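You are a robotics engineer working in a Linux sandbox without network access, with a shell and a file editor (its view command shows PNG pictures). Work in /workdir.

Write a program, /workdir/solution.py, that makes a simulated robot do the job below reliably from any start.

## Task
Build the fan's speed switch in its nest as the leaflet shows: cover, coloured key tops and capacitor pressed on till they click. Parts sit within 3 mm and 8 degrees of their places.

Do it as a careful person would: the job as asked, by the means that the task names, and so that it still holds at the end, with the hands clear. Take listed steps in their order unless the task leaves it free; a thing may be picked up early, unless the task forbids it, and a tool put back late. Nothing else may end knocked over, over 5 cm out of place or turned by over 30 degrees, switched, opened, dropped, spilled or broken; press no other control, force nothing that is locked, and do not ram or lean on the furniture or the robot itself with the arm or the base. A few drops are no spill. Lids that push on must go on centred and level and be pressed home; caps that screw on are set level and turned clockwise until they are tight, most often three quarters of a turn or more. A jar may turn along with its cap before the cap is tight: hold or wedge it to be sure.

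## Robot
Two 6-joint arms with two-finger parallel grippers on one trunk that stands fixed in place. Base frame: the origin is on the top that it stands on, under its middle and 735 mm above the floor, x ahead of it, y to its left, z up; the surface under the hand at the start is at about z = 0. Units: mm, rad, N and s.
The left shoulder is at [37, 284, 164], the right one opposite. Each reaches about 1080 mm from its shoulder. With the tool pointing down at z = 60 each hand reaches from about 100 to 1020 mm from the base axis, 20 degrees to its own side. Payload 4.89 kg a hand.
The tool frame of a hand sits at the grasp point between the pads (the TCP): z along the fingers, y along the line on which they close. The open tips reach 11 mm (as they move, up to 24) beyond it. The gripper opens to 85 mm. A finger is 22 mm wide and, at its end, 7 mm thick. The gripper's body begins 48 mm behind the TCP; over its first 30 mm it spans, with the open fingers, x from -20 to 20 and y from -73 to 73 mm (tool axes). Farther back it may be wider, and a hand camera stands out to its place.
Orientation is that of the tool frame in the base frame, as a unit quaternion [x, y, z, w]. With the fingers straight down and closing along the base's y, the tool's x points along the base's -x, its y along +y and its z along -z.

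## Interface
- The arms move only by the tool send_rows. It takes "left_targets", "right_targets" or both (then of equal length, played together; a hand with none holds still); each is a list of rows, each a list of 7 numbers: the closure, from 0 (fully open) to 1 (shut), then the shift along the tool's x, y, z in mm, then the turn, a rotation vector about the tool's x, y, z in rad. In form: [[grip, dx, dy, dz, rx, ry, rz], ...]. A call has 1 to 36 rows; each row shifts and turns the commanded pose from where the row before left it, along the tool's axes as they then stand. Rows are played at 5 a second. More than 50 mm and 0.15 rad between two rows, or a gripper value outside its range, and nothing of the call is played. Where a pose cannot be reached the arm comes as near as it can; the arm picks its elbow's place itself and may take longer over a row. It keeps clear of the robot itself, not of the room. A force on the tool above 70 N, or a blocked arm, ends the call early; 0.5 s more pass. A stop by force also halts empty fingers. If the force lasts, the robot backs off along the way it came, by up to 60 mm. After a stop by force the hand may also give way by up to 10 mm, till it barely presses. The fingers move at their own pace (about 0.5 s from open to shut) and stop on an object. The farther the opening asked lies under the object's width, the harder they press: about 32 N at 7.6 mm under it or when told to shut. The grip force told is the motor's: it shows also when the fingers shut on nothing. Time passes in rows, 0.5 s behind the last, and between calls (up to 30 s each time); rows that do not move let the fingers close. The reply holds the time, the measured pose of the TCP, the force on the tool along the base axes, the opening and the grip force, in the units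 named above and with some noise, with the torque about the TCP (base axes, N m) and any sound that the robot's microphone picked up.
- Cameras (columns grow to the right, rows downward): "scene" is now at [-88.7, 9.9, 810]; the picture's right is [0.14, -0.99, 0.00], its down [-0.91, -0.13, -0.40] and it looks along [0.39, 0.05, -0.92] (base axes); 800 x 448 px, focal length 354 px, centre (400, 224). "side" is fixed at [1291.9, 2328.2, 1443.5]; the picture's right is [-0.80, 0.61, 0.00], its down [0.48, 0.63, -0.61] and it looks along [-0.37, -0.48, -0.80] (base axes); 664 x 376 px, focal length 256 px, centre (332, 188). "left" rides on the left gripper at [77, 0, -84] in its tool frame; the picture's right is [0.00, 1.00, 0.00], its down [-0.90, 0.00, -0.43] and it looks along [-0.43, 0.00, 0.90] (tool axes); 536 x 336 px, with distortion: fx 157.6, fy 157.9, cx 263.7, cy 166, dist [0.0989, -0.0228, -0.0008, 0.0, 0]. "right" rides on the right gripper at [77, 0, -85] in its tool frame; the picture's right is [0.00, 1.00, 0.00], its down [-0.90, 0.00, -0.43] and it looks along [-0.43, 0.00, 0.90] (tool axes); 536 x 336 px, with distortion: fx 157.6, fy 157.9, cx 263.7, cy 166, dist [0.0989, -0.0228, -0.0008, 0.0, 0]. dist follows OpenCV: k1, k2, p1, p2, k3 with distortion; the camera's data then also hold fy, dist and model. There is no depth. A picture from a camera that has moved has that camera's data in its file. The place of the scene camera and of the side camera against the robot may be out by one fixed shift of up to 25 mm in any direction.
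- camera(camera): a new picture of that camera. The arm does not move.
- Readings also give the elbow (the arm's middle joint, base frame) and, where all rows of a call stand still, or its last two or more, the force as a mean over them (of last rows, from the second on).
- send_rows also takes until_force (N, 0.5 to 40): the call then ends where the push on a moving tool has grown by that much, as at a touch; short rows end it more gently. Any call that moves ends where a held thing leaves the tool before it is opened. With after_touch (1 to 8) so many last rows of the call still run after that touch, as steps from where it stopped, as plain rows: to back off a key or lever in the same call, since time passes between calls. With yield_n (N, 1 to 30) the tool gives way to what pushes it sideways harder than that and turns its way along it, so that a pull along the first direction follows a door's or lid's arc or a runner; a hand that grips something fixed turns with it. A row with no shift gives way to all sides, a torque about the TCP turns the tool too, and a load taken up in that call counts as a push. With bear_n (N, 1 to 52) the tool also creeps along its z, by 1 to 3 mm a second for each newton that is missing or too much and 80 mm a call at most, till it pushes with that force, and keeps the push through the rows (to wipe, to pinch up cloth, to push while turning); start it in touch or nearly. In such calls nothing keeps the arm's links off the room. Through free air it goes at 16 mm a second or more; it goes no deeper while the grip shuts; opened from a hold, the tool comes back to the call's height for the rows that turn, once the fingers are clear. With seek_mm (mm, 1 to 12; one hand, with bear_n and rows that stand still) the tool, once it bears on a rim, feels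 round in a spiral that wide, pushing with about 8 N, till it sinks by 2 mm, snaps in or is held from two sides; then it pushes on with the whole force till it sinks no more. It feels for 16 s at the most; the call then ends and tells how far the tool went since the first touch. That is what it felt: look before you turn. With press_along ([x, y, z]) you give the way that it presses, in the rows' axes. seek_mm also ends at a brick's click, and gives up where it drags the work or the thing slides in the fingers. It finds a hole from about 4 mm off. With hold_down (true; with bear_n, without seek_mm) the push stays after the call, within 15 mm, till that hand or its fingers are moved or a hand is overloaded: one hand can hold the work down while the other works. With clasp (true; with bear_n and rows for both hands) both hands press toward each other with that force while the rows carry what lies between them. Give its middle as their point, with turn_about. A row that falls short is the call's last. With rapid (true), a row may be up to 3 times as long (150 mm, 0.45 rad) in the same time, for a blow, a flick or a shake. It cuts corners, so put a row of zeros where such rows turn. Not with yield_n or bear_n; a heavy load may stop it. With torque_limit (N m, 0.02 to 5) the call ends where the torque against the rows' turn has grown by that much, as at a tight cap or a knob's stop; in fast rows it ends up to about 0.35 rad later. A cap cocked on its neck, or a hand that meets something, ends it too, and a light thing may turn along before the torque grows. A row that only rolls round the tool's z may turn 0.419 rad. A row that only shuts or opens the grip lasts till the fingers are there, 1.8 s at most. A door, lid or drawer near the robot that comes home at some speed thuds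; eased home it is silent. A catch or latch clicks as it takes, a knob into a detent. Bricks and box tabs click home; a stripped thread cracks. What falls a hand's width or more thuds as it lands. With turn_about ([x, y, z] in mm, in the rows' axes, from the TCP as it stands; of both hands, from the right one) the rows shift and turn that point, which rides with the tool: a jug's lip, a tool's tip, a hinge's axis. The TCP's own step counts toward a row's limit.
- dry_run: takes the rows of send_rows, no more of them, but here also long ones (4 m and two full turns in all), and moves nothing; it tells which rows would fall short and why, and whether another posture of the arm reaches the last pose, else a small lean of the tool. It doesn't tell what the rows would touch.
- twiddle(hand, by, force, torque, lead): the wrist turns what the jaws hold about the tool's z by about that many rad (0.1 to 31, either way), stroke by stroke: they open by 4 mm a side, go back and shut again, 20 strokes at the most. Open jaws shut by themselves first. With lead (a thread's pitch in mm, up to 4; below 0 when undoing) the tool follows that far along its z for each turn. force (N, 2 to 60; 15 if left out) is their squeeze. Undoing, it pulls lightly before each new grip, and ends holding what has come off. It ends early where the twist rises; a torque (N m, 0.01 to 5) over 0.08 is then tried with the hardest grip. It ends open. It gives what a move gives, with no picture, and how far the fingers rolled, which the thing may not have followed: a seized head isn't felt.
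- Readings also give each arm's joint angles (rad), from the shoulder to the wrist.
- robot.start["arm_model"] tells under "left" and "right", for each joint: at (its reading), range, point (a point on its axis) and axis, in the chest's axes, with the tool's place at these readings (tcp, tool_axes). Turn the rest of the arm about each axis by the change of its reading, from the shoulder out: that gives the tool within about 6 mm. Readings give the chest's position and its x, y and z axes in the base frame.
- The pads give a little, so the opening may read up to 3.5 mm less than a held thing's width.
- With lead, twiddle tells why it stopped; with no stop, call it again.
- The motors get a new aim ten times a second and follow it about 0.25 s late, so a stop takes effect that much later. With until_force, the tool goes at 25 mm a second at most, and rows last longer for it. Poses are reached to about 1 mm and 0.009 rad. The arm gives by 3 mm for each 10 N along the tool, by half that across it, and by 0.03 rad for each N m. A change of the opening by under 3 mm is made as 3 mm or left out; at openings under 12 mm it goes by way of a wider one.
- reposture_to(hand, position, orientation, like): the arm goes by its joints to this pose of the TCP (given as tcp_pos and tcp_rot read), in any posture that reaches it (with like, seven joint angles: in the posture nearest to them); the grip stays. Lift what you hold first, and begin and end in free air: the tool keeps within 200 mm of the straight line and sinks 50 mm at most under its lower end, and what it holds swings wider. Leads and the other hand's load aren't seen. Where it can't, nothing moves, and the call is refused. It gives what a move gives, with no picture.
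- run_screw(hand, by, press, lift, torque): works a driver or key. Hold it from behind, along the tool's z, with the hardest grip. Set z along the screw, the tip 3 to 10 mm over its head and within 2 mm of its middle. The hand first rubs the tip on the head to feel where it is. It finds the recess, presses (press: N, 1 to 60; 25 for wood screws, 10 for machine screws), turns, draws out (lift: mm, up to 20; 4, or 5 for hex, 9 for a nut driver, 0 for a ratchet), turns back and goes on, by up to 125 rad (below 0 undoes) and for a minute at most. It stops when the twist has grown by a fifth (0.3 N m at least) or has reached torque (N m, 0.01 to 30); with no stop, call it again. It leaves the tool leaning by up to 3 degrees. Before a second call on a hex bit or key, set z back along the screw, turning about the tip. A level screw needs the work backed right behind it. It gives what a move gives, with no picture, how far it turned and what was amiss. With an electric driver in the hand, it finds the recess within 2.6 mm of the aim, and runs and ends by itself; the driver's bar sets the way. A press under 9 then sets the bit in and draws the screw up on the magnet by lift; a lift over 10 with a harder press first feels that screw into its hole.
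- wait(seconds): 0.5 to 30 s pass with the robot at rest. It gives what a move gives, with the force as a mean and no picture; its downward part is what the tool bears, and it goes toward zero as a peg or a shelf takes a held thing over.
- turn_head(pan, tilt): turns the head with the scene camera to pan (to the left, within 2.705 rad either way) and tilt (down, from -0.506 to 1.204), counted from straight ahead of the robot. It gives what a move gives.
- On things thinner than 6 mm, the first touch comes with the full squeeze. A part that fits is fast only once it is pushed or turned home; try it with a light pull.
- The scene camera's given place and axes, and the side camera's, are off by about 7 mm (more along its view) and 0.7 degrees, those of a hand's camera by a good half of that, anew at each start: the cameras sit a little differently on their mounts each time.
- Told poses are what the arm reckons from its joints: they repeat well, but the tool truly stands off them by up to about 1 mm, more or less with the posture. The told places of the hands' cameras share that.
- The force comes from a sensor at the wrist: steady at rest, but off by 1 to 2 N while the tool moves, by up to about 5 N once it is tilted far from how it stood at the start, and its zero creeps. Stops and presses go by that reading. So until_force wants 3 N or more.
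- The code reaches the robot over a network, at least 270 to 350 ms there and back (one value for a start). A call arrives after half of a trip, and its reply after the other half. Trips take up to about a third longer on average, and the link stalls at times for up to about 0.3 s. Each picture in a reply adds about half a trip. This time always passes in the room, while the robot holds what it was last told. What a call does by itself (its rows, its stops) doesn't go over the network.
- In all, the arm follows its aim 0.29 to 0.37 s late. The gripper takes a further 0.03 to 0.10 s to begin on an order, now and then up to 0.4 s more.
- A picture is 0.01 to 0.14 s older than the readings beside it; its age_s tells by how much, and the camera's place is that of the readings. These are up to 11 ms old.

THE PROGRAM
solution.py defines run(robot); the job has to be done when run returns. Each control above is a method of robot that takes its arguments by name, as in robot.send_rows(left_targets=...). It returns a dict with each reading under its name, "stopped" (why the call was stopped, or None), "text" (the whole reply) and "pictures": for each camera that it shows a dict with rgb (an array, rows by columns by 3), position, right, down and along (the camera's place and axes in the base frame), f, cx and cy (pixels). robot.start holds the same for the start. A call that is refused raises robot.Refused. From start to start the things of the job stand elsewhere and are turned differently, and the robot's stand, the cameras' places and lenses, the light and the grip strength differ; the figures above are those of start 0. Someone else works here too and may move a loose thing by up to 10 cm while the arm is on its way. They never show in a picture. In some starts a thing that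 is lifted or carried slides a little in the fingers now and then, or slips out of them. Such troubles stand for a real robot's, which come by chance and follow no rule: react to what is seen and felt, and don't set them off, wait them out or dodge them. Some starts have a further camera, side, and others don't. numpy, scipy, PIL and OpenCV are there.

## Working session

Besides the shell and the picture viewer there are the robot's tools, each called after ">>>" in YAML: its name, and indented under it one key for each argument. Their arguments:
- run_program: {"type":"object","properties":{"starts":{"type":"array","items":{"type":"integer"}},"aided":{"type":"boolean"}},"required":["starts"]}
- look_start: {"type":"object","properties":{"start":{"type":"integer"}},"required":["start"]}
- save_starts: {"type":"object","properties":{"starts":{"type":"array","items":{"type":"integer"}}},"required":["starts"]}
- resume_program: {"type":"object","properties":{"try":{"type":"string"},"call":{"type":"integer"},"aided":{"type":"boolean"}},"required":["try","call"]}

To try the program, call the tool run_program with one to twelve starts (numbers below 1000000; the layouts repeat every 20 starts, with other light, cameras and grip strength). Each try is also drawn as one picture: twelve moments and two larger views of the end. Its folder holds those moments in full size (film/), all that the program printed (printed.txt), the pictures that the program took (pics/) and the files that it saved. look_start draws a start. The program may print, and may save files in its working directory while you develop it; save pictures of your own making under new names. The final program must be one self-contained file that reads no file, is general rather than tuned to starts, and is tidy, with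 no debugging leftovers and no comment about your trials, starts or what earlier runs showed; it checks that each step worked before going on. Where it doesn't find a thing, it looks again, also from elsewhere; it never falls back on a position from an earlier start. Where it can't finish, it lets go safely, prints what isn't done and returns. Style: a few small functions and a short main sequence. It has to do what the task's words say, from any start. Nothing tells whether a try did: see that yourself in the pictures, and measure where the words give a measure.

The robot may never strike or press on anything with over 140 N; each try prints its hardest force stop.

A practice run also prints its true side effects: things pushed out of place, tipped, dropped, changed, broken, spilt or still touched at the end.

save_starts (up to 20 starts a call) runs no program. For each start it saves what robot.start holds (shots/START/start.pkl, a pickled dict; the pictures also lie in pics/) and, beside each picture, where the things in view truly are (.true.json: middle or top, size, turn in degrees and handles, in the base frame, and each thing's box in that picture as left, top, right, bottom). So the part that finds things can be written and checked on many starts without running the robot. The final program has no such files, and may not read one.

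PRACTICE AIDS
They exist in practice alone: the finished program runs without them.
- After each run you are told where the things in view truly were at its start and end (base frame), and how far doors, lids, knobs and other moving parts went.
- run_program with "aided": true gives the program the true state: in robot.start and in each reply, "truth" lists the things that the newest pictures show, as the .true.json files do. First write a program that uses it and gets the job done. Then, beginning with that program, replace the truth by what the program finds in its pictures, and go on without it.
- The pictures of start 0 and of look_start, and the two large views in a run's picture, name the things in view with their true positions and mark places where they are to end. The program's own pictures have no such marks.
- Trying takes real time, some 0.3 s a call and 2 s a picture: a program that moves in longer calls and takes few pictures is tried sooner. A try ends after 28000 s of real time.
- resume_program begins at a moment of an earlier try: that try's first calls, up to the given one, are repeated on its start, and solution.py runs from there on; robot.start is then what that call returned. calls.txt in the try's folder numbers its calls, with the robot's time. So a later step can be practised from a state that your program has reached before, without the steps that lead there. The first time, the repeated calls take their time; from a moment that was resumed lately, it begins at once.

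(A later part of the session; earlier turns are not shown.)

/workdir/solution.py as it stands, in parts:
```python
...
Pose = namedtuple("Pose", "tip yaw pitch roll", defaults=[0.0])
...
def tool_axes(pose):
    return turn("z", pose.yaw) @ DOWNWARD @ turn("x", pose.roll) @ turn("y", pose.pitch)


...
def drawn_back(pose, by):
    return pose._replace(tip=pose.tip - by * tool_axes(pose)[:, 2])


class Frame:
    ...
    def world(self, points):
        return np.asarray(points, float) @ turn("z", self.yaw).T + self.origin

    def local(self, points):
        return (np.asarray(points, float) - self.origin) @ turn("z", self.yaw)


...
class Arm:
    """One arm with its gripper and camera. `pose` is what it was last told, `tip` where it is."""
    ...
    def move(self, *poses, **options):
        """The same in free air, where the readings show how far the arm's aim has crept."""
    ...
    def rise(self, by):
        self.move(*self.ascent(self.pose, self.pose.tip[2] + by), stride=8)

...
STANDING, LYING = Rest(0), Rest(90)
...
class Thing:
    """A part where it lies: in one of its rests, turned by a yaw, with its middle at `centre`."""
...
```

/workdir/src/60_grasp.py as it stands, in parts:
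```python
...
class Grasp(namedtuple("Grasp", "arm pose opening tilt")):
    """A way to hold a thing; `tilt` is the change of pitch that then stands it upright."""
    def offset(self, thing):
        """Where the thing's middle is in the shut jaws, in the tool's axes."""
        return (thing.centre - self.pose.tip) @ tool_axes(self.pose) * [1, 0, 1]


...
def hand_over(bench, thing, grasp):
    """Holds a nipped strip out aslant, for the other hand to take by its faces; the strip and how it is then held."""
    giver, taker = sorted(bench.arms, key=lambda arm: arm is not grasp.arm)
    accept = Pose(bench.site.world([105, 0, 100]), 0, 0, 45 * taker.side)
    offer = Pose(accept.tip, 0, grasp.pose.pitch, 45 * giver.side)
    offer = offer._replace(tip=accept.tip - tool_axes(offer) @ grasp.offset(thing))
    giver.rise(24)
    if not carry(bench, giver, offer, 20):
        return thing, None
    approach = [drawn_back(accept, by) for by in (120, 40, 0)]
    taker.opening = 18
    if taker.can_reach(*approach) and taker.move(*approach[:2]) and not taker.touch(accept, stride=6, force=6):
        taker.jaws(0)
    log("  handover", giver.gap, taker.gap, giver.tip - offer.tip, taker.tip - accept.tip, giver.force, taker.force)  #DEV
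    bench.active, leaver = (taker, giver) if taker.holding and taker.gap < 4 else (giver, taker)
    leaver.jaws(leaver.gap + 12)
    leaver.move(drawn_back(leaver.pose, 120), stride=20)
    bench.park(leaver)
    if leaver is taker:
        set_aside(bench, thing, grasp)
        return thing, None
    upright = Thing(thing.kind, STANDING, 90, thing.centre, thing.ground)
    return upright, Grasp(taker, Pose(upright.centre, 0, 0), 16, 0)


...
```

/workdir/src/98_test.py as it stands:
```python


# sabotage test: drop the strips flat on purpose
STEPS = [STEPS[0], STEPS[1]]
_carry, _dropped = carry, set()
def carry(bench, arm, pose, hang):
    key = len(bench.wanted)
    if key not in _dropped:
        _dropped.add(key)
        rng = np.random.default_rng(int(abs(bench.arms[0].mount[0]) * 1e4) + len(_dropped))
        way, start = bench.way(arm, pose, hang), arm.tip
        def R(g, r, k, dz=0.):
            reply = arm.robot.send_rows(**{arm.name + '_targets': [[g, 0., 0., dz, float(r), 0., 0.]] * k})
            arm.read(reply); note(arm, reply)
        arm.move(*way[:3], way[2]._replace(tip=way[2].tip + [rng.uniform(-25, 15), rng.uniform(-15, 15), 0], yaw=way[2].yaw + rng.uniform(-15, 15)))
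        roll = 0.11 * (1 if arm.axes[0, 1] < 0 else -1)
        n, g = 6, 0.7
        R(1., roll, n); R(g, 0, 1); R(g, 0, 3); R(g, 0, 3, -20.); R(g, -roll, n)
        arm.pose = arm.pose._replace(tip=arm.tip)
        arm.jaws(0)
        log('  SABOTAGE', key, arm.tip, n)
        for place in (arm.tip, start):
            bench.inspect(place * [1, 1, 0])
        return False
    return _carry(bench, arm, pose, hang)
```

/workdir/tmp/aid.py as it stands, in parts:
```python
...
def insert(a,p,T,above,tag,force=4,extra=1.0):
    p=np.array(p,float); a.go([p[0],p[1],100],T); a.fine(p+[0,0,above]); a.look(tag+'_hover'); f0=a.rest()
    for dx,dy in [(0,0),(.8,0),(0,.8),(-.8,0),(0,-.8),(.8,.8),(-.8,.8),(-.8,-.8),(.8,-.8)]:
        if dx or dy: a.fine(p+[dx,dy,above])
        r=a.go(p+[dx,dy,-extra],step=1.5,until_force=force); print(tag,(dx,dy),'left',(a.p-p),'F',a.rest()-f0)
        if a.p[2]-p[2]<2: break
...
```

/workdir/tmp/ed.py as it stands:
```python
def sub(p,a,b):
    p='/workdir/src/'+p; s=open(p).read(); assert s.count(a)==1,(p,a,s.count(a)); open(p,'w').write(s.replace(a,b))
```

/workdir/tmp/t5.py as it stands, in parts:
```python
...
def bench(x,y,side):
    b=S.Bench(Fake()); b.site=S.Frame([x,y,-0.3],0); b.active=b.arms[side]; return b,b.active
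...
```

```bash
cd /workdir; python3 - <<'E'
import sys; sys.path.insert(0,'tmp')
from ed import sub
sub('60_grasp.py', '''    accept = Pose(bench.site.world([105, 0, 100]), 0, 0, 45 * taker.side)
    offer = Pose(accept.tip, 0, grasp.pose.pitch, 45 * giver.side)
    offer = offer._replace(tip=accept.tip - tool_axes(offer) @ grasp.offset(thing))
    giver.rise(24)
    if not carry(bench, giver, offer, 20):
        return thing, None
''', '''    offer = Pose(bench.site.world([100, 0, 100]), 0, grasp.pose.pitch, 45 * giver.side)
    to_middle = tool_axes(offer) @ grasp.offset(thing)
    giver.rise(24)
    if not carry(bench, giver, offer._replace(tip=offer.tip - to_middle), 20):
        return thing, None
    middle = taker.site.world(giver.site.local(giver.tip + to_middle))
    accept = Pose(middle + [9, 0, 0], 0, 0, 45 * taker.side)        # past the middle, clear of the giver's fingers
''')
sub('60_grasp.py', '''giver.tip - offer.tip, taker.tip - accept.tip''', '''giver.tip + to_middle - offer.tip, taker.tip - accept.tip''')
sub('60_grasp.py', '''    upright = Thing(thing.kind, STANDING, 90, thing.centre, thing.ground)
    return upright, Grasp(taker, Pose(upright.centre, 0, 0), 16, 0)
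''', '''    upright = Thing(thing.kind, STANDING, 90, middle, thing.ground)
    return upright, Grasp(taker, Pose(upright.centre + [taker.tip[0] - middle[0], 0, 0], 0, 0), 16, 0)
''')
E
./build.sh; grep -n "def hand_over" -A26 solution.py
```

```text
1237 solution.py
978:def hand_over(bench, thing, grasp):
979-    """Holds a nipped strip out aslant, for the other hand to take by its faces; the strip and how it is then held."""
980-    giver, taker = sorted(bench.arms, key=lambda arm: arm is not grasp.arm)
981-    offer = Pose(bench.site.world([100, 0, 100]), 0, grasp.pose.pitch, 45 * giver.side)
982-    to_middle = tool_axes(offer) @ grasp.offset(thing)
983-    giver.rise(24)
984-    if not carry(bench, giver, offer._replace(tip=offer.tip - to_middle), 20):
985-        return thing, None
986-    middle = taker.site.world(giver.site.local(giver.tip + to_middle))
987-    accept = Pose(middle + [9, 0, 0], 0, 0, 45 * taker.side)        # past the middle, clear of the giver's fingers
988-    approach = [drawn_back(accept, by) for by in (120, 40, 0)]
989-    taker.opening = 18
990-    if taker.can_reach(*approach) and taker.move(*approach[:2]) and not taker.touch(accept, stride=6, force=6):
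991-        taker.jaws(0)
992-    log("  handover", giver.gap, taker.gap, giver.tip + to_middle - offer.tip, taker.tip - accept.tip, giver.force, taker.force)  #DEV
993-    bench.active, leaver = (taker, giver) if taker.holding and taker.gap < 4 else (giver, taker)
994-    leaver.jaws(leaver.gap + 12)
995-    leaver.move(drawn_back(leaver.pose, 120), stride=20)
996-    bench.park(leaver)
997-    if leaver is taker:
998-        set_aside(bench, thing, grasp)
999-        return thing, None
1000-    upright = Thing(thing.kind, STANDING, 90, middle, thing.ground)
1001-    return upright, Grasp(taker, Pose(upright.centre + [taker.tip[0] - middle[0], 0, 0], 0, 0), 16, 0)
1002-
1003-
1004-def make_handy(bench, awkward):
```

>>> run_program:
  starts: [420,421,423,425,427,429,431,433,436,438]
  aided: true

```text
start 420: the program ran to its end; ended at 360 s after 221 calls; force stops 0; side effects: none; picture: runs/038_start420/film.png
truly, at the start (base frame, mm): latch bar middle [380.0, 190.0, 19.0], turned -90.0 degrees; contact strip middle [325.0, 190.0, 19.0], turned -90.0 degrees; key plunger middle [198.0, -384.0, 29.0], turned 132.0 degrees; red key top middle [459.0, -2.0, 19.0], turned -1.0 degrees; white key top middle [374.0, -89.0, 19.0], turned 12.0 degrees; yellow key top middle [402.0, -308.0, 19.0], turned -100.0 degrees; green key top middle [461.0, -220.0, 19.0], turned -9.0 degrees; switch cover middle [341.0, -296.0, 25.0], turned 78.0 degrees; run capacitor middle [392.0, 305.0, 20.0], turned 9.0 degrees; speed switch leaflet middle [586.0, -13.0, 133.0], turned -89.0 degrees; speed switch board middle [310.0, 0.0, 11.0], turned -90.0 degrees; switch housing middle [310.0, -20.0, 29.0], turned -90.0 degrees
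truly, at the end (base frame, mm): latch bar middle [324.0, 0.0, 24.0], turned -90.0 degrees; contact strip middle [295.0, 0.0, 24.0], turned -90.0 degrees; key plunger middle [250.0, -172.0, 29.0], turned 89.0 degrees; key plunger middle [192.0, -260.0, 29.0], turned 62.0 degrees; key plunger middle [198.0, -384.0, 29.0], turned 132.0 degrees; red key top middle [459.0, -2.0, 19.0], turned -1.0 degrees; white key top middle [374.0, -89.0, 19.0], turned 12.0 degrees; yellow key top middle [402.0, -308.0, 19.0], turned -100.0 degrees; green key top middle [461.0, -220.0, 19.0], turned -9.0 degrees; switch cover middle [341.0, -296.0, 25.0], turned 78.0 degrees; run capacitor middle [392.0, 305.0, 20.0], turned 8.0 degrees
real 947 s

start 421: the program ran to its end; ended at 596 s after 355 calls; force stops 0; side effects: none; picture: runs/038_start421/film.png
truly, at the start (base frame, mm): latch bar middle [430.0, 240.0, 19.0], turned -90.0 degrees; contact strip middle [375.0, 240.0, 19.0], turned -90.0 degrees; white key top middle [496.0, 36.0, 19.0], turned 3.0 degrees; yellow key top middle [416.0, -313.0, 19.0], turned 13.0 degrees; switch cover middle [462.0, -214.0, 25.0], turned -47.0 degrees; run capacitor middle [410.0, 433.0, 20.0], turned 95.0 degrees; speed switch leaflet middle [632.0, 50.0, 133.0], turned -90.0 degrees
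truly, at the end (base frame, mm): latch bar middle [417.0, 29.0, 18.0], turned -34.0 degrees; contact strip middle [346.0, 49.0, 24.0], turned 90.0 degrees; key plunger middle [185.0, -163.0, 17.0], turned 104.0 degrees; key plunger middle [295.0, -219.0, 29.0], turned -168.0 degrees; key spring middle [297.0, 273.0, 24.0], turned -22.0 degrees; key plunger middle [241.0, -199.0, 29.0], turned -132.0 degrees; key spring middle [273.0, -53.0, 24.0], turned -78.0 degrees; key plunger middle [277.0, -325.0, 29.0], turned -105.0 degrees; red key top middle [337.0, 226.0, 19.0], turned 101.0 degrees; white key top middle [466.0, -60.0, 19.0], turned 6.0 degrees; yellow key top middle [416.0, -313.0, 19.0], turned 13.0 degrees; green key top middle [357.0, -265.0, 19.0], turned 37.0 degrees; switch cover middle [462.0, -214.0, 25.0], turned -47.0 degrees; run capacitor middle [410.0, 433.0, 20.0], turned 97.0 degrees; speed switch board middle [360.0, 50.0, 11.0], turned -90.0 degrees
Stopped: the latch bar is nowhere to be seen. Not fitted: latch bar
real 1566 s

start 423: the program ran to its end; ended at 603 s after 322 calls; force stops 0; side effects: none; picture: runs/038_start423/film.png
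truly, at the start (base frame, mm): latch bar middle [380.0, 190.0, 19.0], turned -90.0 degrees; contact strip middle [325.0, 190.0, 19.0], turned -90.0 degrees; key plunger middle [240.0, -126.0, 29.0], turned 6.0 degrees; key plunger middle [223.0, -357.0, 29.0], turned -173.0 degrees; red key top middle [404.0, -51.0, 19.0], turned -139.0 degrees; white key top middle [451.0, -33.0, 19.0], turned -55.0 degrees; yellow key top middle [341.0, -377.0, 19.0], turned 134.0 degrees; green key top middle [316.0, -261.0, 19.0], turned 150.0 degrees; switch cover middle [385.0, -220.0, 25.0], turned -90.0 degrees; run capacitor middle [324.0, 392.0, 20.0], turned -36.0 degrees; speed switch leaflet middle [582.0, 0.0, 133.0], turned -90.0 degrees; speed switch board middle [310.0, 0.0, 11.0], turned -90.0 degrees; switch housing middle [310.0, -20.0, 29.0], turned -90.0 degrees
truly, at the end (base frame, mm): latch bar middle [321.0, 0.0, 24.0], turned -90.0 degrees; contact strip middle [293.0, 0.0, 24.0], turned -90.0 degrees; key plunger middle [238.0, -126.0, 29.0], turned 7.0 degrees; key plunger middle [185.0, -171.0, 29.0], turned 167.0 degrees; key plunger middle [222.0, -357.0, 29.0], turned -173.0 degrees; red key top middle [402.0, -50.0, 19.0], turned -139.0 degrees; white key top middle [449.0, -32.0, 19.0], turned -55.0 degrees; yellow key top middle [341.0, -377.0, 19.0], turned 135.0 degrees; green key top middle [315.0, -261.0, 19.0], turned 151.0 degrees; switch cover middle [384.0, -219.0, 25.0], turned -90.0 degrees; run capacitor middle [320.0, 393.0, 20.0], turned -38.0 degrees
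real 1662 s

start 425: the program ran to its end; ended at 404 s after 239 calls; force stops 0; side effects: none; picture: runs/038_start425/film.png
truly, at the start (base frame, mm): latch bar middle [380.0, 190.0, 19.0], turned -90.0 degrees; contact strip middle [325.0, 190.0, 19.0], turned -90.0 degrees; key plunger middle [136.0, -235.0, 17.0], turned -42.0 degrees; key plunger middle [191.0, -232.0, 29.0], turned -132.0 degrees; key plunger middle [178.0, -142.0, 29.0], turned -70.0 degrees; key plunger middle [225.0, -338.0, 29.0], turned -74.0 degrees; red key top middle [462.0, 64.0, 19.0], turned 76.0 degrees; white key top middle [409.0, -146.0, 19.0], turned -107.0 degrees; yellow key top middle [296.0, -396.0, 19.0], turned -139.0 degrees; green key top middle [283.0, -324.0, 19.0], turned -104.0 degrees; switch cover middle [372.0, -274.0, 25.0], turned -56.0 degrees; run capacitor middle [297.0, 295.0, 20.0], turned -49.0 degrees; speed switch leaflet middle [584.0, 108.0, 133.0], turned -91.0 degrees; switch housing middle [310.0, -20.0, 29.0], turned -90.0 degrees; speed switch board middle [310.0, 0.0, 11.0], turned -90.0 degrees
truly, at the end (base frame, mm): latch bar middle [323.0, 0.0, 24.0], turned -90.0 degrees; contact strip middle [294.0, 0.0, 24.0], turned 90.0 degrees; key plunger middle [136.0, -235.0, 17.0], turned -42.0 degrees; key plunger middle [190.0, -232.0, 29.0], turned -131.0 degrees; key spring middle [222.0, 200.0, 24.0], turned -90.0 degrees; key plunger middle [176.0, -142.0, 29.0], turned -69.0 degrees; key plunger middle [224.0, -338.0, 29.0], turned -74.0 degrees; red key top middle [460.0, 65.0, 19.0], turned 76.0 degrees; white key top middle [407.0, -145.0, 19.0], turned -107.0 degrees; yellow key top middle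 [296.0, -396.0, 19.0], turned -138.0 degrees; green key top middle [282.0, -324.0, 19.0], turned -104.0 degrees; switch cover middle [371.0, -273.0, 25.0], turned -56.0 degrees; run capacitor middle [294.0, 296.0, 20.0], turned -51.0 degrees; speed switch leaflet middle [584.0, 108.0, 133.0], turned -91.0 degrees
real 1125 s

start 427: the program ran to its end; ended at 663 s after 348 calls; force stops 0; side effects: none; picture: runs/038_start427/film.png
truly, at the start (base frame, mm): latch bar middle [430.0, 140.0, 19.0], turned -90.0 degrees; contact strip middle [375.0, 140.0, 19.0], turned -90.0 degrees; key plunger middle [281.0, -317.0, 29.0], turned 112.0 degrees; key plunger middle [224.0, -244.0, 29.0], turned -82.0 degrees; key plunger middle [298.0, -387.0, 29.0], turned -15.0 degrees; key plunger middle [227.0, -419.0, 29.0], turned 160.0 degrees; red key top middle [414.0, -268.0, 19.0], turned 155.0 degrees; white key top middle [464.0, -120.0, 19.0], turned -50.0 degrees; yellow key top middle [345.0, -300.0, 19.0], turned -90.0 degrees; green key top middle [486.0, -279.0, 19.0], turned 163.0 degrees; switch cover middle [464.0, -370.0, 25.0], turned 38.0 degrees; run capacitor middle [425.0, 303.0, 20.0], turned -28.0 degrees; speed switch leaflet middle [632.0, -50.0, 133.0], turned -90.0 degrees; speed switch board middle [360.0, -50.0, 11.0], turned -90.0 degrees; switch housing middle [360.0, -70.0, 29.0], turned -90.0 degrees
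truly, at the end (base frame, mm): latch bar middle [462.0, 149.0, 13.0], turned -102.0 degrees; contact strip middle [346.0, -49.0, 24.0], turned 90.0 degrees; key plunger middle [281.0, -317.0, 29.0], turned 112.0 degrees; key plunger middle [224.0, -244.0, 29.0], turned -81.0 degrees; key spring middle [243.0, 165.0, 24.0], turned -95.0 degrees; key plunger middle [298.0, -387.0, 29.0], turned -15.0 degrees; key plunger middle [227.0, -419.0, 29.0], turned 160.0 degrees; red key top middle [414.0, -268.0, 19.0], turned 155.0 degrees; white key top middle [464.0, -120.0, 19.0], turned -50.0 degrees; yellow key top middle [345.0, -300.0, 19.0], turned -90.0 degrees; green key top middle [486.0, -279.0, 19.0], turned 163.0 degrees; switch cover middle [464.0, -370.0, 25.0], turned 38.0 degrees; run capacitor middle [425.0, 303.0, 20.0], turned -29.0 degrees; switch housing middle [360.0, -70.0, 29.0], turned -90.0 degrees; speed switch board middle [360.0, -50.0, 11.0], turned -90.0 degrees
Stopped: the latch bar is nowhere to be seen. Not fitted: latch bar
real 1678 s

start 429: the program ran to its end; ended at 352 s after 210 calls; force stops 0; side effects: none; picture: runs/038_start429/film.png
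truly, at the start (base frame, mm): latch bar middle [430.0, 140.0, 19.0], turned -90.0 degrees; contact strip middle [375.0, 140.0, 19.0], turned -90.0 degrees; key plunger middle [232.0, -177.0, 29.0], turned -173.0 degrees; key plunger middle [303.0, -140.0, 29.0], turned -76.0 degrees; key plunger middle [309.0, -225.0, 29.0], turned 119.0 degrees; red key top middle [480.0, -113.0, 19.0], turned -96.0 degrees; white key top middle [353.0, -186.0, 19.0], turned 75.0 degrees; yellow key top middle [331.0, -399.0, 19.0], turned 0.0 degrees; green key top middle [483.0, -340.0, 19.0], turned 83.0 degrees; switch cover middle [423.0, -349.0, 25.0], turned -77.0 degrees; run capacitor middle [418.0, 349.0, 20.0], turned 8.0 degrees; speed switch leaflet middle [632.0, -50.0, 133.0], turned -90.0 degrees; speed switch board middle [360.0, -50.0, 11.0], turned -90.0 degrees; switch housing middle [360.0, -70.0, 29.0], turned -90.0 degrees
truly, at the end (base frame, mm): latch bar middle [374.0, -50.0, 24.0], turned -90.0 degrees; contact strip middle [345.0, -50.0, 24.0], turned -90.0 degrees; key plunger middle [232.0, -177.0, 29.0], turned -173.0 degrees; key plunger middle [303.0, -140.0, 29.0], turned -76.0 degrees; key spring middle [301.0, 199.0, 24.0], turned 9.0 degrees; key plunger middle [309.0, -225.0, 29.0], turned 119.0 degrees; key plunger middle [187.0, -338.0, 17.0], turned 45.0 degrees; red key top middle [480.0, -113.0, 19.0], turned -96.0 degrees; white key top middle [353.0, -186.0, 19.0], turned 75.0 degrees; yellow key top middle [331.0, -399.0, 19.0], turned 0.0 degrees; green key top middle [483.0, -340.0, 19.0], turned 83.0 degrees; switch cover middle [423.0, -349.0, 25.0], turned -77.0 degrees; run capacitor middle [418.0, 349.0, 20.0], turned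 8.0 degrees; switch housing middle [359.0, -70.0, 29.0], turned -90.0 degrees; speed switch board middle [360.0, -50.0, 11.0], turned -90.0 degrees
real 990 s

start 431: the program ran to its end; ended at 484 s after 279 calls; force stops 0; side effects: none; picture: runs/038_start431/film.png
truly, at the start (base frame, mm): latch bar middle [430.0, 190.0, 19.0], turned -90.0 degrees; contact strip middle [375.0, 190.0, 19.0], turned -90.0 degrees; key plunger middle [236.0, -163.0, 29.0], turned 29.0 degrees; key plunger middle [304.0, -369.0, 29.0], turned -64.0 degrees; key spring middle [310.0, 288.0, 24.0], turned 79.0 degrees; key plunger middle [188.0, -213.0, 17.0], turned -169.0 degrees; key plunger middle [215.0, -298.0, 29.0], turned -28.0 degrees; red key top middle [464.0, -55.0, 19.0], turned -107.0 degrees; white key top middle [435.0, -175.0, 19.0], turned 128.0 degrees; yellow key top middle [483.0, -229.0, 19.0], turned -84.0 degrees; green key top middle [514.0, -280.0, 19.0], turned 120.0 degrees; switch cover middle [393.0, -365.0, 25.0], turned 155.0 degrees; run capacitor middle [326.0, 336.0, 20.0], turned -150.0 degrees; speed switch leaflet middle [632.0, 0.0, 133.0], turned -90.0 degrees; switch housing middle [360.0, -20.0, 29.0], turned -90.0 degrees; speed switch board middle [360.0, 0.0, 11.0], turned -90.0 degrees
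truly, at the end (base frame, mm): latch bar middle [374.0, 0.0, 24.0], turned 90.0 degrees; contact strip middle [345.0, 0.0, 24.0], turned -90.0 degrees; key plunger middle [236.0, -163.0, 29.0], turned 29.0 degrees; key plunger middle [304.0, -369.0, 29.0], turned -64.0 degrees; key plunger middle [188.0, -213.0, 17.0], turned -169.0 degrees; key plunger middle [215.0, -298.0, 29.0], turned -28.0 degrees; red key top middle [464.0, -55.0, 19.0], turned -107.0 degrees; white key top middle [435.0, -175.0, 19.0], turned 128.0 degrees; yellow key top middle [483.0, -229.0, 19.0], turned -84.0 degrees; green key top middle [514.0, -280.0, 19.0], turned 120.0 degrees; switch cover middle [393.0, -365.0, 25.0], turned 155.0 degrees; run capacitor middle [326.0, 336.0, 20.0], turned -149.0 degrees
real 1180 s

start 433: the program ran to its end; ended at 440 s after 264 calls; force stops 0; side effects: none; picture: runs/038_start433/film.png
truly, at the start (base frame, mm): latch bar middle [430.0, 240.0, 19.0], turned -90.0 degrees; contact strip middle [375.0, 240.0, 19.0], turned -90.0 degrees; key spring middle [193.0, 368.0, 12.0], turned 102.0 degrees; key plunger middle [232.0, -116.0, 29.0], turned 30.0 degrees; key plunger middle [299.0, -300.0, 29.0], turned -38.0 degrees; key plunger middle [252.0, -192.0, 29.0], turned -45.0 degrees; key plunger middle [222.0, -313.0, 29.0], turned 9.0 degrees; red key top middle [464.0, 39.0, 19.0], turned 173.0 degrees; white key top middle [458.0, 116.0, 19.0], turned 103.0 degrees; yellow key top middle [509.0, -196.0, 19.0], turned 67.0 degrees; green key top middle [474.0, -265.0, 19.0], turned 57.0 degrees; switch cover middle [410.0, -260.0, 25.0], turned -93.0 degrees; run capacitor middle [448.0, 361.0, 20.0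], turned 180.0 degrees; speed switch leaflet middle [632.0, 50.0, 133.0], turned -90.0 degrees; switch housing middle [360.0, 30.0, 29.0], turned -90.0 degrees; speed switch board middle [360.0, 50.0, 11.0], turned -90.0 degrees
truly, at the end (base frame, mm): latch bar middle [374.0, 50.0, 24.0], turned -90.0 degrees; contact strip middle [345.0, 50.0, 24.0], turned -90.0 degrees; key plunger middle [232.0, -116.0, 29.0], turned 30.0 degrees; key plunger middle [299.0, -300.0, 29.0], turned -38.0 degrees; key spring middle [285.0, -65.0, 24.0], turned 87.0 degrees; key plunger middle [252.0, -192.0, 29.0], turned -45.0 degrees; key plunger middle [222.0, -313.0, 29.0], turned 9.0 degrees; red key top middle [464.0, 39.0, 19.0], turned 173.0 degrees; white key top middle [458.0, 116.0, 19.0], turned 103.0 degrees; yellow key top middle [509.0, -196.0, 19.0], turned 67.0 degrees; green key top middle [474.0, -265.0, 19.0], turned 57.0 degrees; switch cover middle [410.0, -260.0, 25.0], turned -93.0 degrees; run capacitor middle [448.0, 361.0, 20.0], turned -178.0 degrees; speed switch board middle [360.0, 50.0, 11.0], turned -90.0 degrees
real 1233 s

start 436: the program ran to its end; ended at 419 s after 244 calls; force stops 0; side effects: none; picture: runs/038_start436/film.png
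truly, at the start (base frame, mm): latch bar middle [430.0, 240.0, 19.0], turned -90.0 degrees; contact strip middle [375.0, 240.0, 19.0], turned -90.0 degrees; key plunger middle [294.0, -164.0, 29.0], turned -37.0 degrees; key plunger middle [307.0, -119.0, 29.0], turned 167.0 degrees; key spring middle [297.0, -25.0, 24.0], turned 0.0 degrees; red key top middle [375.0, -120.0, 19.0], turned 35.0 degrees; white key top middle [460.0, 86.0, 19.0], turned 102.0 degrees; yellow key top middle [356.0, -253.0, 19.0], turned 73.0 degrees; green key top middle [354.0, -305.0, 19.0], turned -150.0 degrees; switch cover middle [455.0, -251.0, 25.0], turned -162.0 degrees; run capacitor middle [321.0, 235.0, 20.0], turned 35.0 degrees; speed switch leaflet middle [636.0, 41.0, 133.0], turned -90.0 degrees; speed switch board middle [360.0, 50.0, 11.0], turned -90.0 degrees; switch housing middle [360.0, 30.0, 29.0], turned -90.0 degrees
truly, at the end (base frame, mm): latch bar middle [374.0, 50.0, 24.0], turned -90.0 degrees; contact strip middle [345.0, 50.0, 24.0], turned 90.0 degrees; key plunger middle [294.0, -164.0, 29.0], turned -37.0 degrees; key plunger middle [307.0, -119.0, 29.0], turned 167.0 degrees; key spring middle [297.0, -25.0, 24.0], turned 0.0 degrees; key plunger middle [223.0, -157.0, 29.0], turned -58.0 degrees; key plunger middle [271.0, -232.0, 29.0], turned 11.0 degrees; red key top middle [375.0, -120.0, 19.0], turned 35.0 degrees; white key top middle [460.0, 86.0, 19.0], turned 102.0 degrees; yellow key top middle [356.0, -253.0, 19.0], turned 73.0 degrees; green key top middle [354.0, -305.0, 19.0], turned -150.0 degrees; switch cover middle [455.0, -251.0, 25.0], turned -162.0 degrees; run capacitor middle [321.0, 235.0, 20.0], turned 34.0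 degrees; speed switch board middle [360.0, 50.0, 11.0], turned -90.0 degrees
real 1212 s

start 438: the program ran to its end; ended at 499 s after 255 calls; force stops 0; side effects: none; picture: runs/038_start438/film.png
truly, at the start (base frame, mm): latch bar middle [430.0, 240.0, 19.0], turned -90.0 degrees; contact strip middle [375.0, 240.0, 19.0], turned -90.0 degrees; key spring middle [275.0, 411.0, 24.0], turned -75.0 degrees; key plunger middle [283.0, -52.0, 29.0], turned 113.0 degrees; key plunger middle [288.0, -245.0, 29.0], turned 65.0 degrees; key spring middle [291.0, 363.0, 24.0], turned 28.0 degrees; red key top middle [498.0, -1.0, 19.0], turned -23.0 degrees; white key top middle [477.0, -60.0, 19.0], turned 63.0 degrees; yellow key top middle [447.0, -213.0, 19.0], turned -145.0 degrees; green key top middle [371.0, -197.0, 19.0], turned 98.0 degrees; switch cover middle [363.0, -330.0, 25.0], turned -17.0 degrees; run capacitor middle [496.0, 273.0, 20.0], turned 71.0 degrees; speed switch leaflet middle [638.0, 72.0, 133.0], turned -90.0 degrees; switch housing middle [360.0, 30.0, 29.0], turned -90.0 degrees; speed switch board middle [360.0, 50.0, 11.0], turned -90.0 degrees
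truly, at the end (base frame, mm): latch bar middle [430.0, 240.0, 19.0], turned -90.0 degrees; contact strip middle [383.0, 222.0, 18.0], turned -94.0 degrees; key plunger middle [283.0, -52.0, 29.0], turned 113.0 degrees; key plunger middle [226.0, -125.0, 29.0], turned 15.0 degrees; key spring middle [246.0, 262.0, 24.0], turned -177.0 degrees; key plunger middle [288.0, -245.0, 29.0], turned 65.0 degrees; red key top middle [498.0, -1.0, 19.0], turned -23.0 degrees; white key top middle [477.0, -60.0, 19.0], turned 63.0 degrees; yellow key top middle [447.0, -213.0, 19.0], turned -145.0 degrees; green key top middle [371.0, -197.0, 19.0], turned 98.0 degrees; switch cover middle [363.0, -330.0, 25.0], turned -17.0 degrees; run capacitor middle [496.0, 273.0, 20.0], turned 72.0 degrees; speed switch board middle [360.0, 50.0, 11.0], turned -90.0 degrees; speed switch leaflet middle [638.0, 72.0, 133.0], turned -90.0 degrees
Stopped: the contact strip is nowhere to be seen. Not fitted: contact strip, latch bar
real 1320 s
```

```bash
cd /workdir; grep -H "handover" runs/038_*/log.txt | cut -c10-130; for s in 421 427 438; do echo == $s; W=135 ./sh 038_start$s 1 70 | grep -v "^\[[0-9]* [0-9]*s\] *>> \['stopped in row.*changed by as much" | tail -n 32; done
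```

```text
start423/log.txt:[297 554s]   handover 14.0 2.2 [-0.1 -0.6  0.1] [-0.4  0.5  0.7] [ 0.5 -0.1 -0.2] [-1.9  0.3 -1.2]
start427/log.txt:[173 301s]   handover 13.6 2.0 [ 0.5 -0.2 -0.8] [ 0.7 -0.2  0.1] [-0.7 -0.8  1.2] [2.3 1.6 2.8]
start431/log.txt:[264 449s]   handover 14.1 2.0 [ 0.  -0.3  0.3] [0.2 0.1 0. ] [-3.5  2.2  2.9] [-1.2 -0.5  0.3]
start433/log.txt:[244 399s]   handover 14.0 2.0 [-0.5 -0.4  0.9] [-0.1 -0.4 -0. ] [-0.1  1.9 -1. ] [-0.7 -2.3  1.5]
== 421
[113 174s] contact strip y0+0 [375.7 240.3  17.7] -0.2 l 1.10 ERR [ 0.7  0.3 -1.3] tilt 0
[117 188s]   gripped left [375.7 240.3  17.7] yaw 90 pitch 0 gap 2.1 open 16 F [-1.8  0.2  0.5]
[119 192s]     >> ["left hand out of reach, approached as far as the arm can: row 6 (row 6: the arm would meet the robot's body; short 
[124 200s]   SABOTAGE 16 [323.6 239.  118.9] 6
[126 204s]     RESYNC Pose(tip=array([408.5, 235.3,  65.6]), yaw=np.float64(-34.476649554006165), pitch=np.float64(0.0), roll=0.0) Pose
[142 225s] contact strip y0+9 [374.3 245.3  26.7] 7.5 l 0.93 ERR [-0.7  0.3  0.7] tilt 0
[146 237s]   gripped left [374.3 245.3  24.7] yaw 98 pitch 0 gap 2.1 open 16 F [-0.3 -0.1  0.7]
[150 246s]   set aside True [259.7  51.3  15.7] yaw -62 pitch 0 at [ 1.1 -0.5  2.1] gap 2.1
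[159 255s] contact strip y0+0 [260.2  50.6  17.7] 28.5 l 0.97 ERR [-0.8  0.6 -1.3] tilt 0
[164 263s]   gripped left [260.2  50.6  17.7] yaw -61 pitch 0 gap 2.1 open 16 F [ 0.  -0.1 -0.4]
   ...(1) [170 277s]     probe [345.6  49.9  31.6] F [-0.8  0.7  0.2] T [-10. -12.  -3.] yaw -90.21/-90.00
[171 280s]   seated [ 0.2 -0.1 -0.3] click False
[180 290s] latch bar y0+0 [430.7 240.1  17.7] -0.2 l 1.05 ERR [ 0.7  0.1 -1.3] tilt 0
[184 300s]   gripped left [430.7 240.1  17.7] yaw 90 pitch 0 gap 2.1 open 16 F [-2.3  0.2  0.2]
[191 312s]   SABOTAGE 15 [372.  221.6 117.2] 6
[209 333s] latch bar y90+0 [436.6 228.4  11.7] 16.6 l 0.88 ERR [-0.4  1.4 -1.3] tilt 90
[215 344s]   gripped left [428.8 254.5  15.8] yaw -73 pitch 22 gap 13.5 open 28 F [-1.4 -0.6  3.8]
[217 348s]     >> ['heard: thud', 'stopped in row 8 (left hand): the held thing left the tool
[218 349s]   DROPPED at [431.6 152.5  94.1]
[236 369s] latch bar y90+0 [422.6 132.9  11.7] 55.7 l 0.86 ERR [-0.4 -0.1 -1.3] tilt 90
[242 381s]   gripped left [400.1 148.2  15.8] yaw -34 pitch 22 gap 14.1 open 28 F [0.8 1.1 2.2]
[244 384s]     >> ['stopped in row 8 (left hand): the held thing left the tool
[245 386s]   DROPPED at [423.6  80.2  97.3]
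== 427
[113 174s] contact strip y0+0 [374.3 140.5  18.2] 0.2 l 1.11 ERR [-0.7  0.5 -0.8] tilt 0
[117 187s]   gripped left [374.3 140.5  18.2] yaw 90 pitch 0 gap 2.0 open 16 F [-0.3 -0.3  1. ]
[124 199s]   SABOTAGE 16 [345.5 118.8 116.2] 6
[142 237s] contact strip y90+0 [404.  133.5  12.2] 13.2 l 0.90 ERR [ 0.  -0.5 -0.8] tilt 90
[148 252s]   gripped left [405.8 125.9  20.5] yaw 103 pitch 45 gap 13.9 open 19 F [-1.   0.8  0.8]
[152 262s]   set aside True [257.  -42.7  19.6] yaw -67 pitch 45 at [ 0.4 -0.1  0.2] gap 13.9
[161 272s] contact strip y90+0 [260.8 -51.5  12.2] 22.6 l 0.90 ERR [ 0.8 -0.5 -0.8] tilt 90
[167 287s]   gripped left [271.2 -76.6  16.3] yaw 113 pitch 22 gap 13.6 open 28 F [-0.5  0.8  2.3]
[173 301s]   handover 13.6 2.0 [ 0.5 -0.2 -0.8] [ 0.7 -0.2  0.1] [-0.7 -0.8  1.2] [2.3 1.6 2.8]
   ...(2) [184 321s]     probe [344.7 -42.   52.6] F [ 0.   0.2 -0.3] T [-5.  0.  1.] yaw 89.93/90.16
[185 328s]   seated [ 0.2 -0.7  2.6] click False
[194 340s] latch bar y0+0 [429.3 140.7  18.2] 0.2 l 1.00 ERR [-0.7  0.7 -0.8] tilt 0
[198 350s]   gripped left [429.3 140.7  18.2] yaw 90 pitch 0 gap 2.0 open 16 F [ 1.6 -0.4  0.6]
[205 362s]   SABOTAGE 15 [405.5 159.4 117.3] 6
== 438
[113 178s] contact strip y0+0 [375.7 239.7  18.6] -0.2 l 1.11 ERR [ 0.7 -0.3 -0.4] tilt 0
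[117 191s]   gripped left [375.7 239.7  18.6] yaw 90 pitch 0 gap 1.9 open 16 F [-2.4 -0.4  0.4]
[119 194s]     >> ["left hand out of reach, approached as far as the arm can: row 6 (row 6: the arm would meet the robot's body; short 
[124 203s]   SABOTAGE 16 [328.1 228.9 120.1] 6
[126 208s]     RESYNC Pose(tip=array([412.9, 223.7,  65.6]), yaw=np.float64(-35.480505271713774), pitch=np.float64(0.0), roll=0.0) Pose
```

```bash
cd /workdir; for s in 420 423 425 429 431 433 436; do echo == $s; W=118 ./sh 038_start$s 1 200 | grep "SABOT\|bar y\|strip y\|bar x\|strip x\|gripped\|DROP\|seated\|set aside\|miss\|MISS\|FORCE\|blocked" | cut -c1-112 | sed 's/ F \[.*//' | awk '/SABOT/{f=1} f' | grep -v " y0+0 .* l 1\.[01]" ; done | head -75
```

```text
== 420
[124 193s]   SABOTAGE 16 [272.6 181.2 117.6] 6
[146 225s]   gripped left [324.6 173.9  18.3] yaw 90 pitch 0 gap 1.9 open 16
[150 238s]   seated [ 0.3  0.2 -0.1] click False
[163 262s]   gripped left [379.7 189.8  18.3] yaw 90 pitch 0 gap 1.9 open 16
[170 274s]   SABOTAGE 15 [324.6 186.  115.5] 6
[188 298s] latch bar y0+9 [379.7 179.1  27.3] 173.8 l 0.87 ERR [-0.3  0.1  1.3] tilt 0
[192 307s]   gripped left [379.7 179.1  25.3] yaw -96 pitch 0 gap 1.9 open 16
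[196 313s]   set aside True [209.4  -0.   16.8] yaw -70 pitch 0 at [ 0.7 -0.5  1.8] gap 1.9
[205 322s] latch bar y0+0 [209.8  -0.5  18.3] 19.4 l 0.92 ERR [-1.2 -0.5 -0.7] tilt 0
[209 334s]   gripped left [209.8  -0.5  18.3] yaw 109 pitch 0 gap 1.9 open 16
[213 346s]   seated [ 0.2 -0.3  0.4] click False
== 423
[124 203s]   SABOTAGE 16 [282.6 199.  121.7] 6
[146 245s]   gripped left [325.4 190.7  18.5] yaw 90 pitch 0 gap 2.5 open 16
[185 310s]   seated [-2.7 -1.4  1.6] click False
[198 344s]   gripped left [380.4 190.7  18.5] yaw 90 pitch 0 gap 2.2 open 16
[205 356s]   SABOTAGE 15 [330.7 204.1 116.4] 6
[285 527s] latch bar y90+0 [393.3 206.2  12.5] 175.9 l 0.90 ERR [ 0.3  0.2 -0.5] tilt 90
[291 541s]   gripped left [391.4 179.1  16.6] yaw 86 pitch 22 gap 14.0 open 28
[314 589s]   seated [-1.7  0.1  1.6] click False
== 425
[124 193s]   SABOTAGE 16 [282.9 189.3 116.3] 6
[142 225s] contact strip x7+0 [334.3 200.3  24.6] 12.2 l 0.92 ERR [-0.7  0.3  1.6] tilt 5
[146 238s]   gripped left [334.3 200.3  22.6] yaw 102 pitch 0 gap 2.2 open 16
[150 247s]   set aside True [209.8  -0.3  22.4] yaw -70 pitch 0 at [-0.5  0.  -0.2] gap 2.2
[159 256s] contact strip y0+0 [209.   -0.7  18.3] 20.0 l 0.97 ERR [-0.   0.3 -0.7] tilt 0
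[164 264s]   gripped left [209.   -0.7  18.3] yaw -70 pitch 0 gap 2.2 open 16
[168 276s]   seated [-0.  -0.3 -0.1] click False
[181 295s]   gripped left [379.6 190.1  18.3] yaw 90 pitch 0 gap 2.2 open 16
[188 307s]   SABOTAGE 15 [329.3 191.2 116.8] 6
[210 355s]   gripped left [379.6 180.3  18.3] yaw 90 pitch 0 gap 2.9 open 16
[231 391s]   seated [-1.2  1.1 -1. ] click False
== 429
[124 200s]   SABOTAGE 16 [347.4 154.6 116. ] 6
[142 226s] contact strip y0+0 [401.8 154.5  18.7] -1.3 l 0.98 ERR [-0.2 -0.5 -0.3] tilt 0
[146 238s]   gripped left [401.8 154.5  18.7] yaw 89 pitch 0 gap 2.0 open 10
[153 255s]   seated [ 0.1 -0.2  0.4] click False
[166 277s]   gripped left [428.9 139.5  18.7] yaw 90 pitch 0 gap 2.0 open 16
[173 289s]   SABOTAGE 15 [394.1 137.2 117. ] 6
[191 310s] latch bar y0+0 [447.  145.   18.7] 9.3 l 0.92 ERR [-0.  -1.  -0.3] tilt 0
[195 321s]   gripped left [447.  145.   18.7] yaw 99 pitch 0 gap 2.0 open 16
[202 338s]   seated [ 0.2 -0.2  0.4] click False
== 431
[124 202s]   SABOTAGE 16 [321.5 204.5 117.3] 6
[146 238s]   gripped left [375.5 202.6  17.9] yaw 90 pitch 0 gap 2.0 open 16
[155 258s]   seated [-0.  -0.8 -0.5] click False
[168 280s]   gripped left [430.5 190.3  17.9] yaw 90 pitch 0 gap 2.0 open 16
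[175 292s]   SABOTAGE 15 [409.  191.2 116. ] 6
[225 389s] latch bar y90+0 [455.  185.5  11.9] 172.6 l 0.89 ERR [ 0.   0.5 -1.1] tilt 90
[231 402s]   gripped left [458.5 212.4  16. ] yaw -97 pitch 22 gap 14.1 open 22
[234 408s]   DROPPED at [444.5  89.6  95.6]
[252 425s] latch bar y90+0 [440.   70.9  11.9] 41.1 l 0.86 ERR [-0.   0.9 -1.1] tilt 90
[258 437s]   gripped left [422.1  91.4  16. ] yaw -49 pitch 22 gap 14.1 open 28
[271 470s]   seated [ 0.8 -0.1  1.4] click False
== 433
[124 198s]   SABOTAGE 16 [343.5 260.4 123.1] 6
[142 225s] contact strip x7+0 [388.5 249.9  24.9] 167.4 l 0.92 ERR [-0.5 -0.1  1.9] tilt 4
[146 236s]   gripped left [388.5 249.9  22.9] yaw -103 pitch 0 gap 2.0 open 16
[150 242s]   set aside True [260.   50.6  22.7] yaw -62 pitch 0 at [ 0.6 -0.2 -0.3] gap 2.0
[159 251s] contact strip y0+0 [260.4  49.6  18.6] 28.4 l 0.97 ERR [-0.6 -0.4 -0.4] tilt 0
[163 264s]   gripped left [260.4  49.6  18.6] yaw 118 pitch 0 gap 2.0 open 16
[167 276s]   seated [ 0.2 -0.5  0.2] click False
[180 298s]   gripped left [430.4 240.1  18.6] yaw 90 pitch 0 gap 2.0 open 16
[187 309s]   SABOTAGE 15 [371.4 225.2 117.2] 6
[205 329s] latch bar y90+0 [414.9 227.7  12.6] -0.4 l 0.86 ERR [-0.1 -0.3 -0.4] tilt 90
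[211 341s]   gripped left [415.1 254.9  16.7] yaw -90 pitch 22 gap 14.0 open 28
[214 347s]   DROPPED at [425.7 135.2  96. ]
[232 367s] latch bar y90+0 [404.3 106.1  12.6] 35.2 l 0.85 ERR [-0.7  0.1 -0.4] tilt 90
[238 385s]   gripped left [430.3  69.2  16.7] yaw 125 pitch 22 gap 14.0 open 22
[256 426s]   seated [ 0.8 -0.8  1.6] click False
== 436
[124 199s]   SABOTAGE 16 [329.7 231.2 119.4] 6
[142 229s] contact strip y0+9 [379.5 231.1  27.5] 0.0 l 0.92 ERR [-0.5  0.1  1.5] tilt 0
[146 243s]   gripped left [379.5 231.1  25.5] yaw 90 pitch 0 gap 2.0 open 16
```

```bash
cd /workdir; for s in 421 427 438; do echo == $s; K=0 W=170 ./lg runs/038_start$s | tail -n 9 | cut -c1-170; done; cat tmp/vv.py; grep -n "view [0-9]" runs/038_start427/log.txt | sed -n '40,46p'; grep -n "view [0-9]" runs/038_start438/log.txt | sed -n '34,42p'; grep -n "view [0-9]" runs/038_start421/log.txt | sed -n '58,64p'
```

```text
== 421
[209 333s] latch bar Rest(tilt=90, axis='y', perch=0) [436.6 228.4  11.7] 16.6 l 0.88 ERR [-0.4  1.4 -1.3] tilt 90
[215 344s]   gripped left [428.8 254.5  15.8] yaw -73 pitch 22 gap 13.5 open 28 F [-1.4 -0.6  3.8]
[217 348s]     >> ['heard: thud', 'stopped in row 8 (left hand): the held thing left the tool; the commanded pose is now the measured one'] gap 0.0 tip [431.4 152.5  94.2
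[218 349s]   DROPPED at [431.6 152.5  94.1]
[236 369s] latch bar Rest(tilt=90, axis='y', perch=0) [422.6 132.9  11.7] 55.7 l 0.86 ERR [-0.4 -0.1 -1.3] tilt 90
[242 381s]   gripped left [400.1 148.2  15.8] yaw -34 pitch 22 gap 14.1 open 28 F [0.8 1.1 2.2]
[244 384s]     >> ['stopped in row 8 (left hand): the held thing left the tool; the commanded pose is now the measured one'] gap 0.0 tip [423.6  80.1  97.3]
[245 386s]   DROPPED at [423.6  80.2  97.3]
[353 590s]   END latbar [ 57 -21  19] tilt 94 constr [-14  -1  25] keyplu [ -64 -270   30] keyspr [-64 222  25] keyplu [-118 -250   30] keyspr [ -87 -104   25] keytop [-2
== 427
[178 311s]   in hand v43 off [ 1.   2.6 -0.2] yaw 90.0 tilt 179 gap 2.0
[180 315s]     down [0. 0.] left [-0.2 -0.1 30.8] F [-0.2 -0.7  0.6]
   ...(2) [184 321s]     probe [344.7 -42.   52.6] F [ 0.   0.2 -0.3] T [-5.  0.  1.] yaw 89.93/90.16
[185 328s]     down [ 0.  -0.9] left [ 0.2 -0.7  2.6] F [ 0.2 -0.4  0. ]
[185 328s]   seated [ 0.2 -0.7  2.6] click False
[194 340s] latch bar Rest(tilt=0, axis='y', perch=0) [429.3 140.7  18.2] 0.2 l 1.00 ERR [-0.7  0.7 -0.8] tilt 0
[198 350s]   gripped left [429.3 140.7  18.2] yaw 90 pitch 0 gap 2.0 open 16 F [ 1.6 -0.4  0.6]
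[205 362s]   SABOTAGE 15 [405.5 159.4 117.3] 6
[346 657s]   END latbar [103 198  14] tilt 90 constr [-14   1  25] tilt 180 keyplu [ -80 -267   30] keyplu [-137 -194   30] keyspr [-116  215   25] keyplu [ -63 -337   30
== 438
[75 104s]   agreeing 11 [0.2 0.1 0.2 0.2 0.3 0.  0.2 0.1 0.2 0.1 0.3]
[75 104s] left site [360.1  49.7  -0.4] -0.19 mount [-2.7 -1.7  1.7 -0.4  0.4  0.1]
[106 140s] survey [('cover', 0, 363, -331), ('yellow', 0, 446, -213), ('red ke', 0, 498, -1), ('green ', 0, 371, -197), ('contac', 0, 375, 240), ('plunge', 0, 179, -227),
[113 178s] contact strip Rest(tilt=0, axis='y', perch=0) [375.7 239.7  18.6] -0.2 l 1.11 ERR [ 0.7 -0.3 -0.4] tilt 0
[117 191s]   gripped left [375.7 239.7  18.6] yaw 90 pitch 0 gap 1.9 open 16 F [-2.4 -0.4  0.4]
[119 194s]     >> ["left hand out of reach, approached as far as the arm can: row 6 (row 6: the arm would meet the robot's body; short by 0.0 mm and 0.105 rad)"] gap 1.9 
[124 203s]   SABOTAGE 16 [328.1 228.9 120.1] 6
[126 208s]     RESYNC Pose(tip=array([412.9, 223.7,  65.6]), yaw=np.float64(-35.480505271713774), pitch=np.float64(0.0), roll=0.0) Pose(tip=array([406.6, 224.6,  57.5]), 
[253 493s]   END latbar [ 69 191  19] constr [ 22 172  18] tilt 90 keyplu [ -77 -102   29] keyplu [-133 -175   29] keyspr [-115  212   24] keyplu [ -71 -295   29] keytop 
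import sys,pickle,cv2,numpy as np
# vv.py out cols scale crop|- run:n run:n ...
out,cols,sc,crop=sys.argv[1],int(sys.argv[2]),float(sys.argv[3]),sys.argv[4]
ims=[]
for a in sys.argv[5:]:
    r,n=a.split(':'); v=pickle.load(open('/workdir/runs/%s/v%03d.pkl'%(r,int(n)),'rb'))
    im=v[1]['rgb'][...,::-1].copy()
    if crop!='-':
        x0,y0,x1,y1=map(int,crop.split(',')); im=im[y0:y1,x0:x1]
    im=cv2.resize(im,None,fx=sc,fy=sc,interpolation=cv2.INTER_CUBIC if sc>1 else cv2.INTER_AREA)
    cv2.putText(im,a[-12:],(3,14),0,0.5,(0,255,255),1); ims.append(im)
while len(ims)%cols: ims.append(ims[0]*0)
cv2.imwrite(out,np.vstack([np.hstack(ims[i:i+cols]) for i in range(0,len(ims),cols)]))
96:[142 237s]     view 40
103:[158 269s]     view 41
104:[161 272s]     view 42
110:[178 311s]     view 43
117:[191 338s]     view 44
118:[194 340s]     view 45
123:[208 367s]     view 46
60:[113 178s]     view 34
72:[127 208s]     view 35
73:[130 210s]     view 36
82:[133 219s]     view 37
83:[136 222s]     view 38
100:[139 237s]     view 39
101:[142 240s]     view 40
102:[145 243s]     view 41
103:[148 246s]     view 42
154:[248 388s]     view 58
155:[251 391s]     view 59
159:[254 398s]     view 60
160:[257 400s]     view 61
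162:[260 403s]     view 62
163:[263 406s]     view 63
164:[266 409s]     view 64
```

```bash
cd /workdir
cat src/[1-7]*.py | grep -v '#DEV$' > solution.py; cat >> solution.py <<'E'


def run(robot):
    np.set_printoptions(suppress=True, precision=1)
    left, right = Arm(robot, 'left'), Arm(robot, 'right')
    left.opening = 0
    def show(tag, c='left'):
        r = robot.camera(camera=c)
        print(tag, r['t'], left.gap, left.tip, np.round(r['left_joint angles'], 2), [((t['centre'] - left.tip) @ left.axes, t['yaw'], t['tilt']) for t in r.get('truth', []) if 'latch' in t['name']])
    right.move(drawn_back(right.pose, 120), stride=20)
    right.move(Pose(np.array([400.0, -400.0, 250.0]), 0, 0))
    home = left.pose
    show('start')
    for yaw, x, y in ((90, 415, 220), (-60, 290, 140), (-90, 415, 255), (-35, 400, 150)):
        left.move(Pose(np.array([x, y, 98.]), yaw, 22, 0))
        show('out %d' % yaw)
        if not left.holding: break
        left.move(home)
        show('back')
        if not left.holding: break
E
python3 -c "import solution"; python3 tmp/vv.py tmp/o.png 3 1.25 60,0,476,230 038_start427:46 038_start427:47 038_start427:48 038_start427:49 038_start438:37 038_start438:38 038_start421:57 038_start421:58 038_start421:56
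```

```text
(no output)
```

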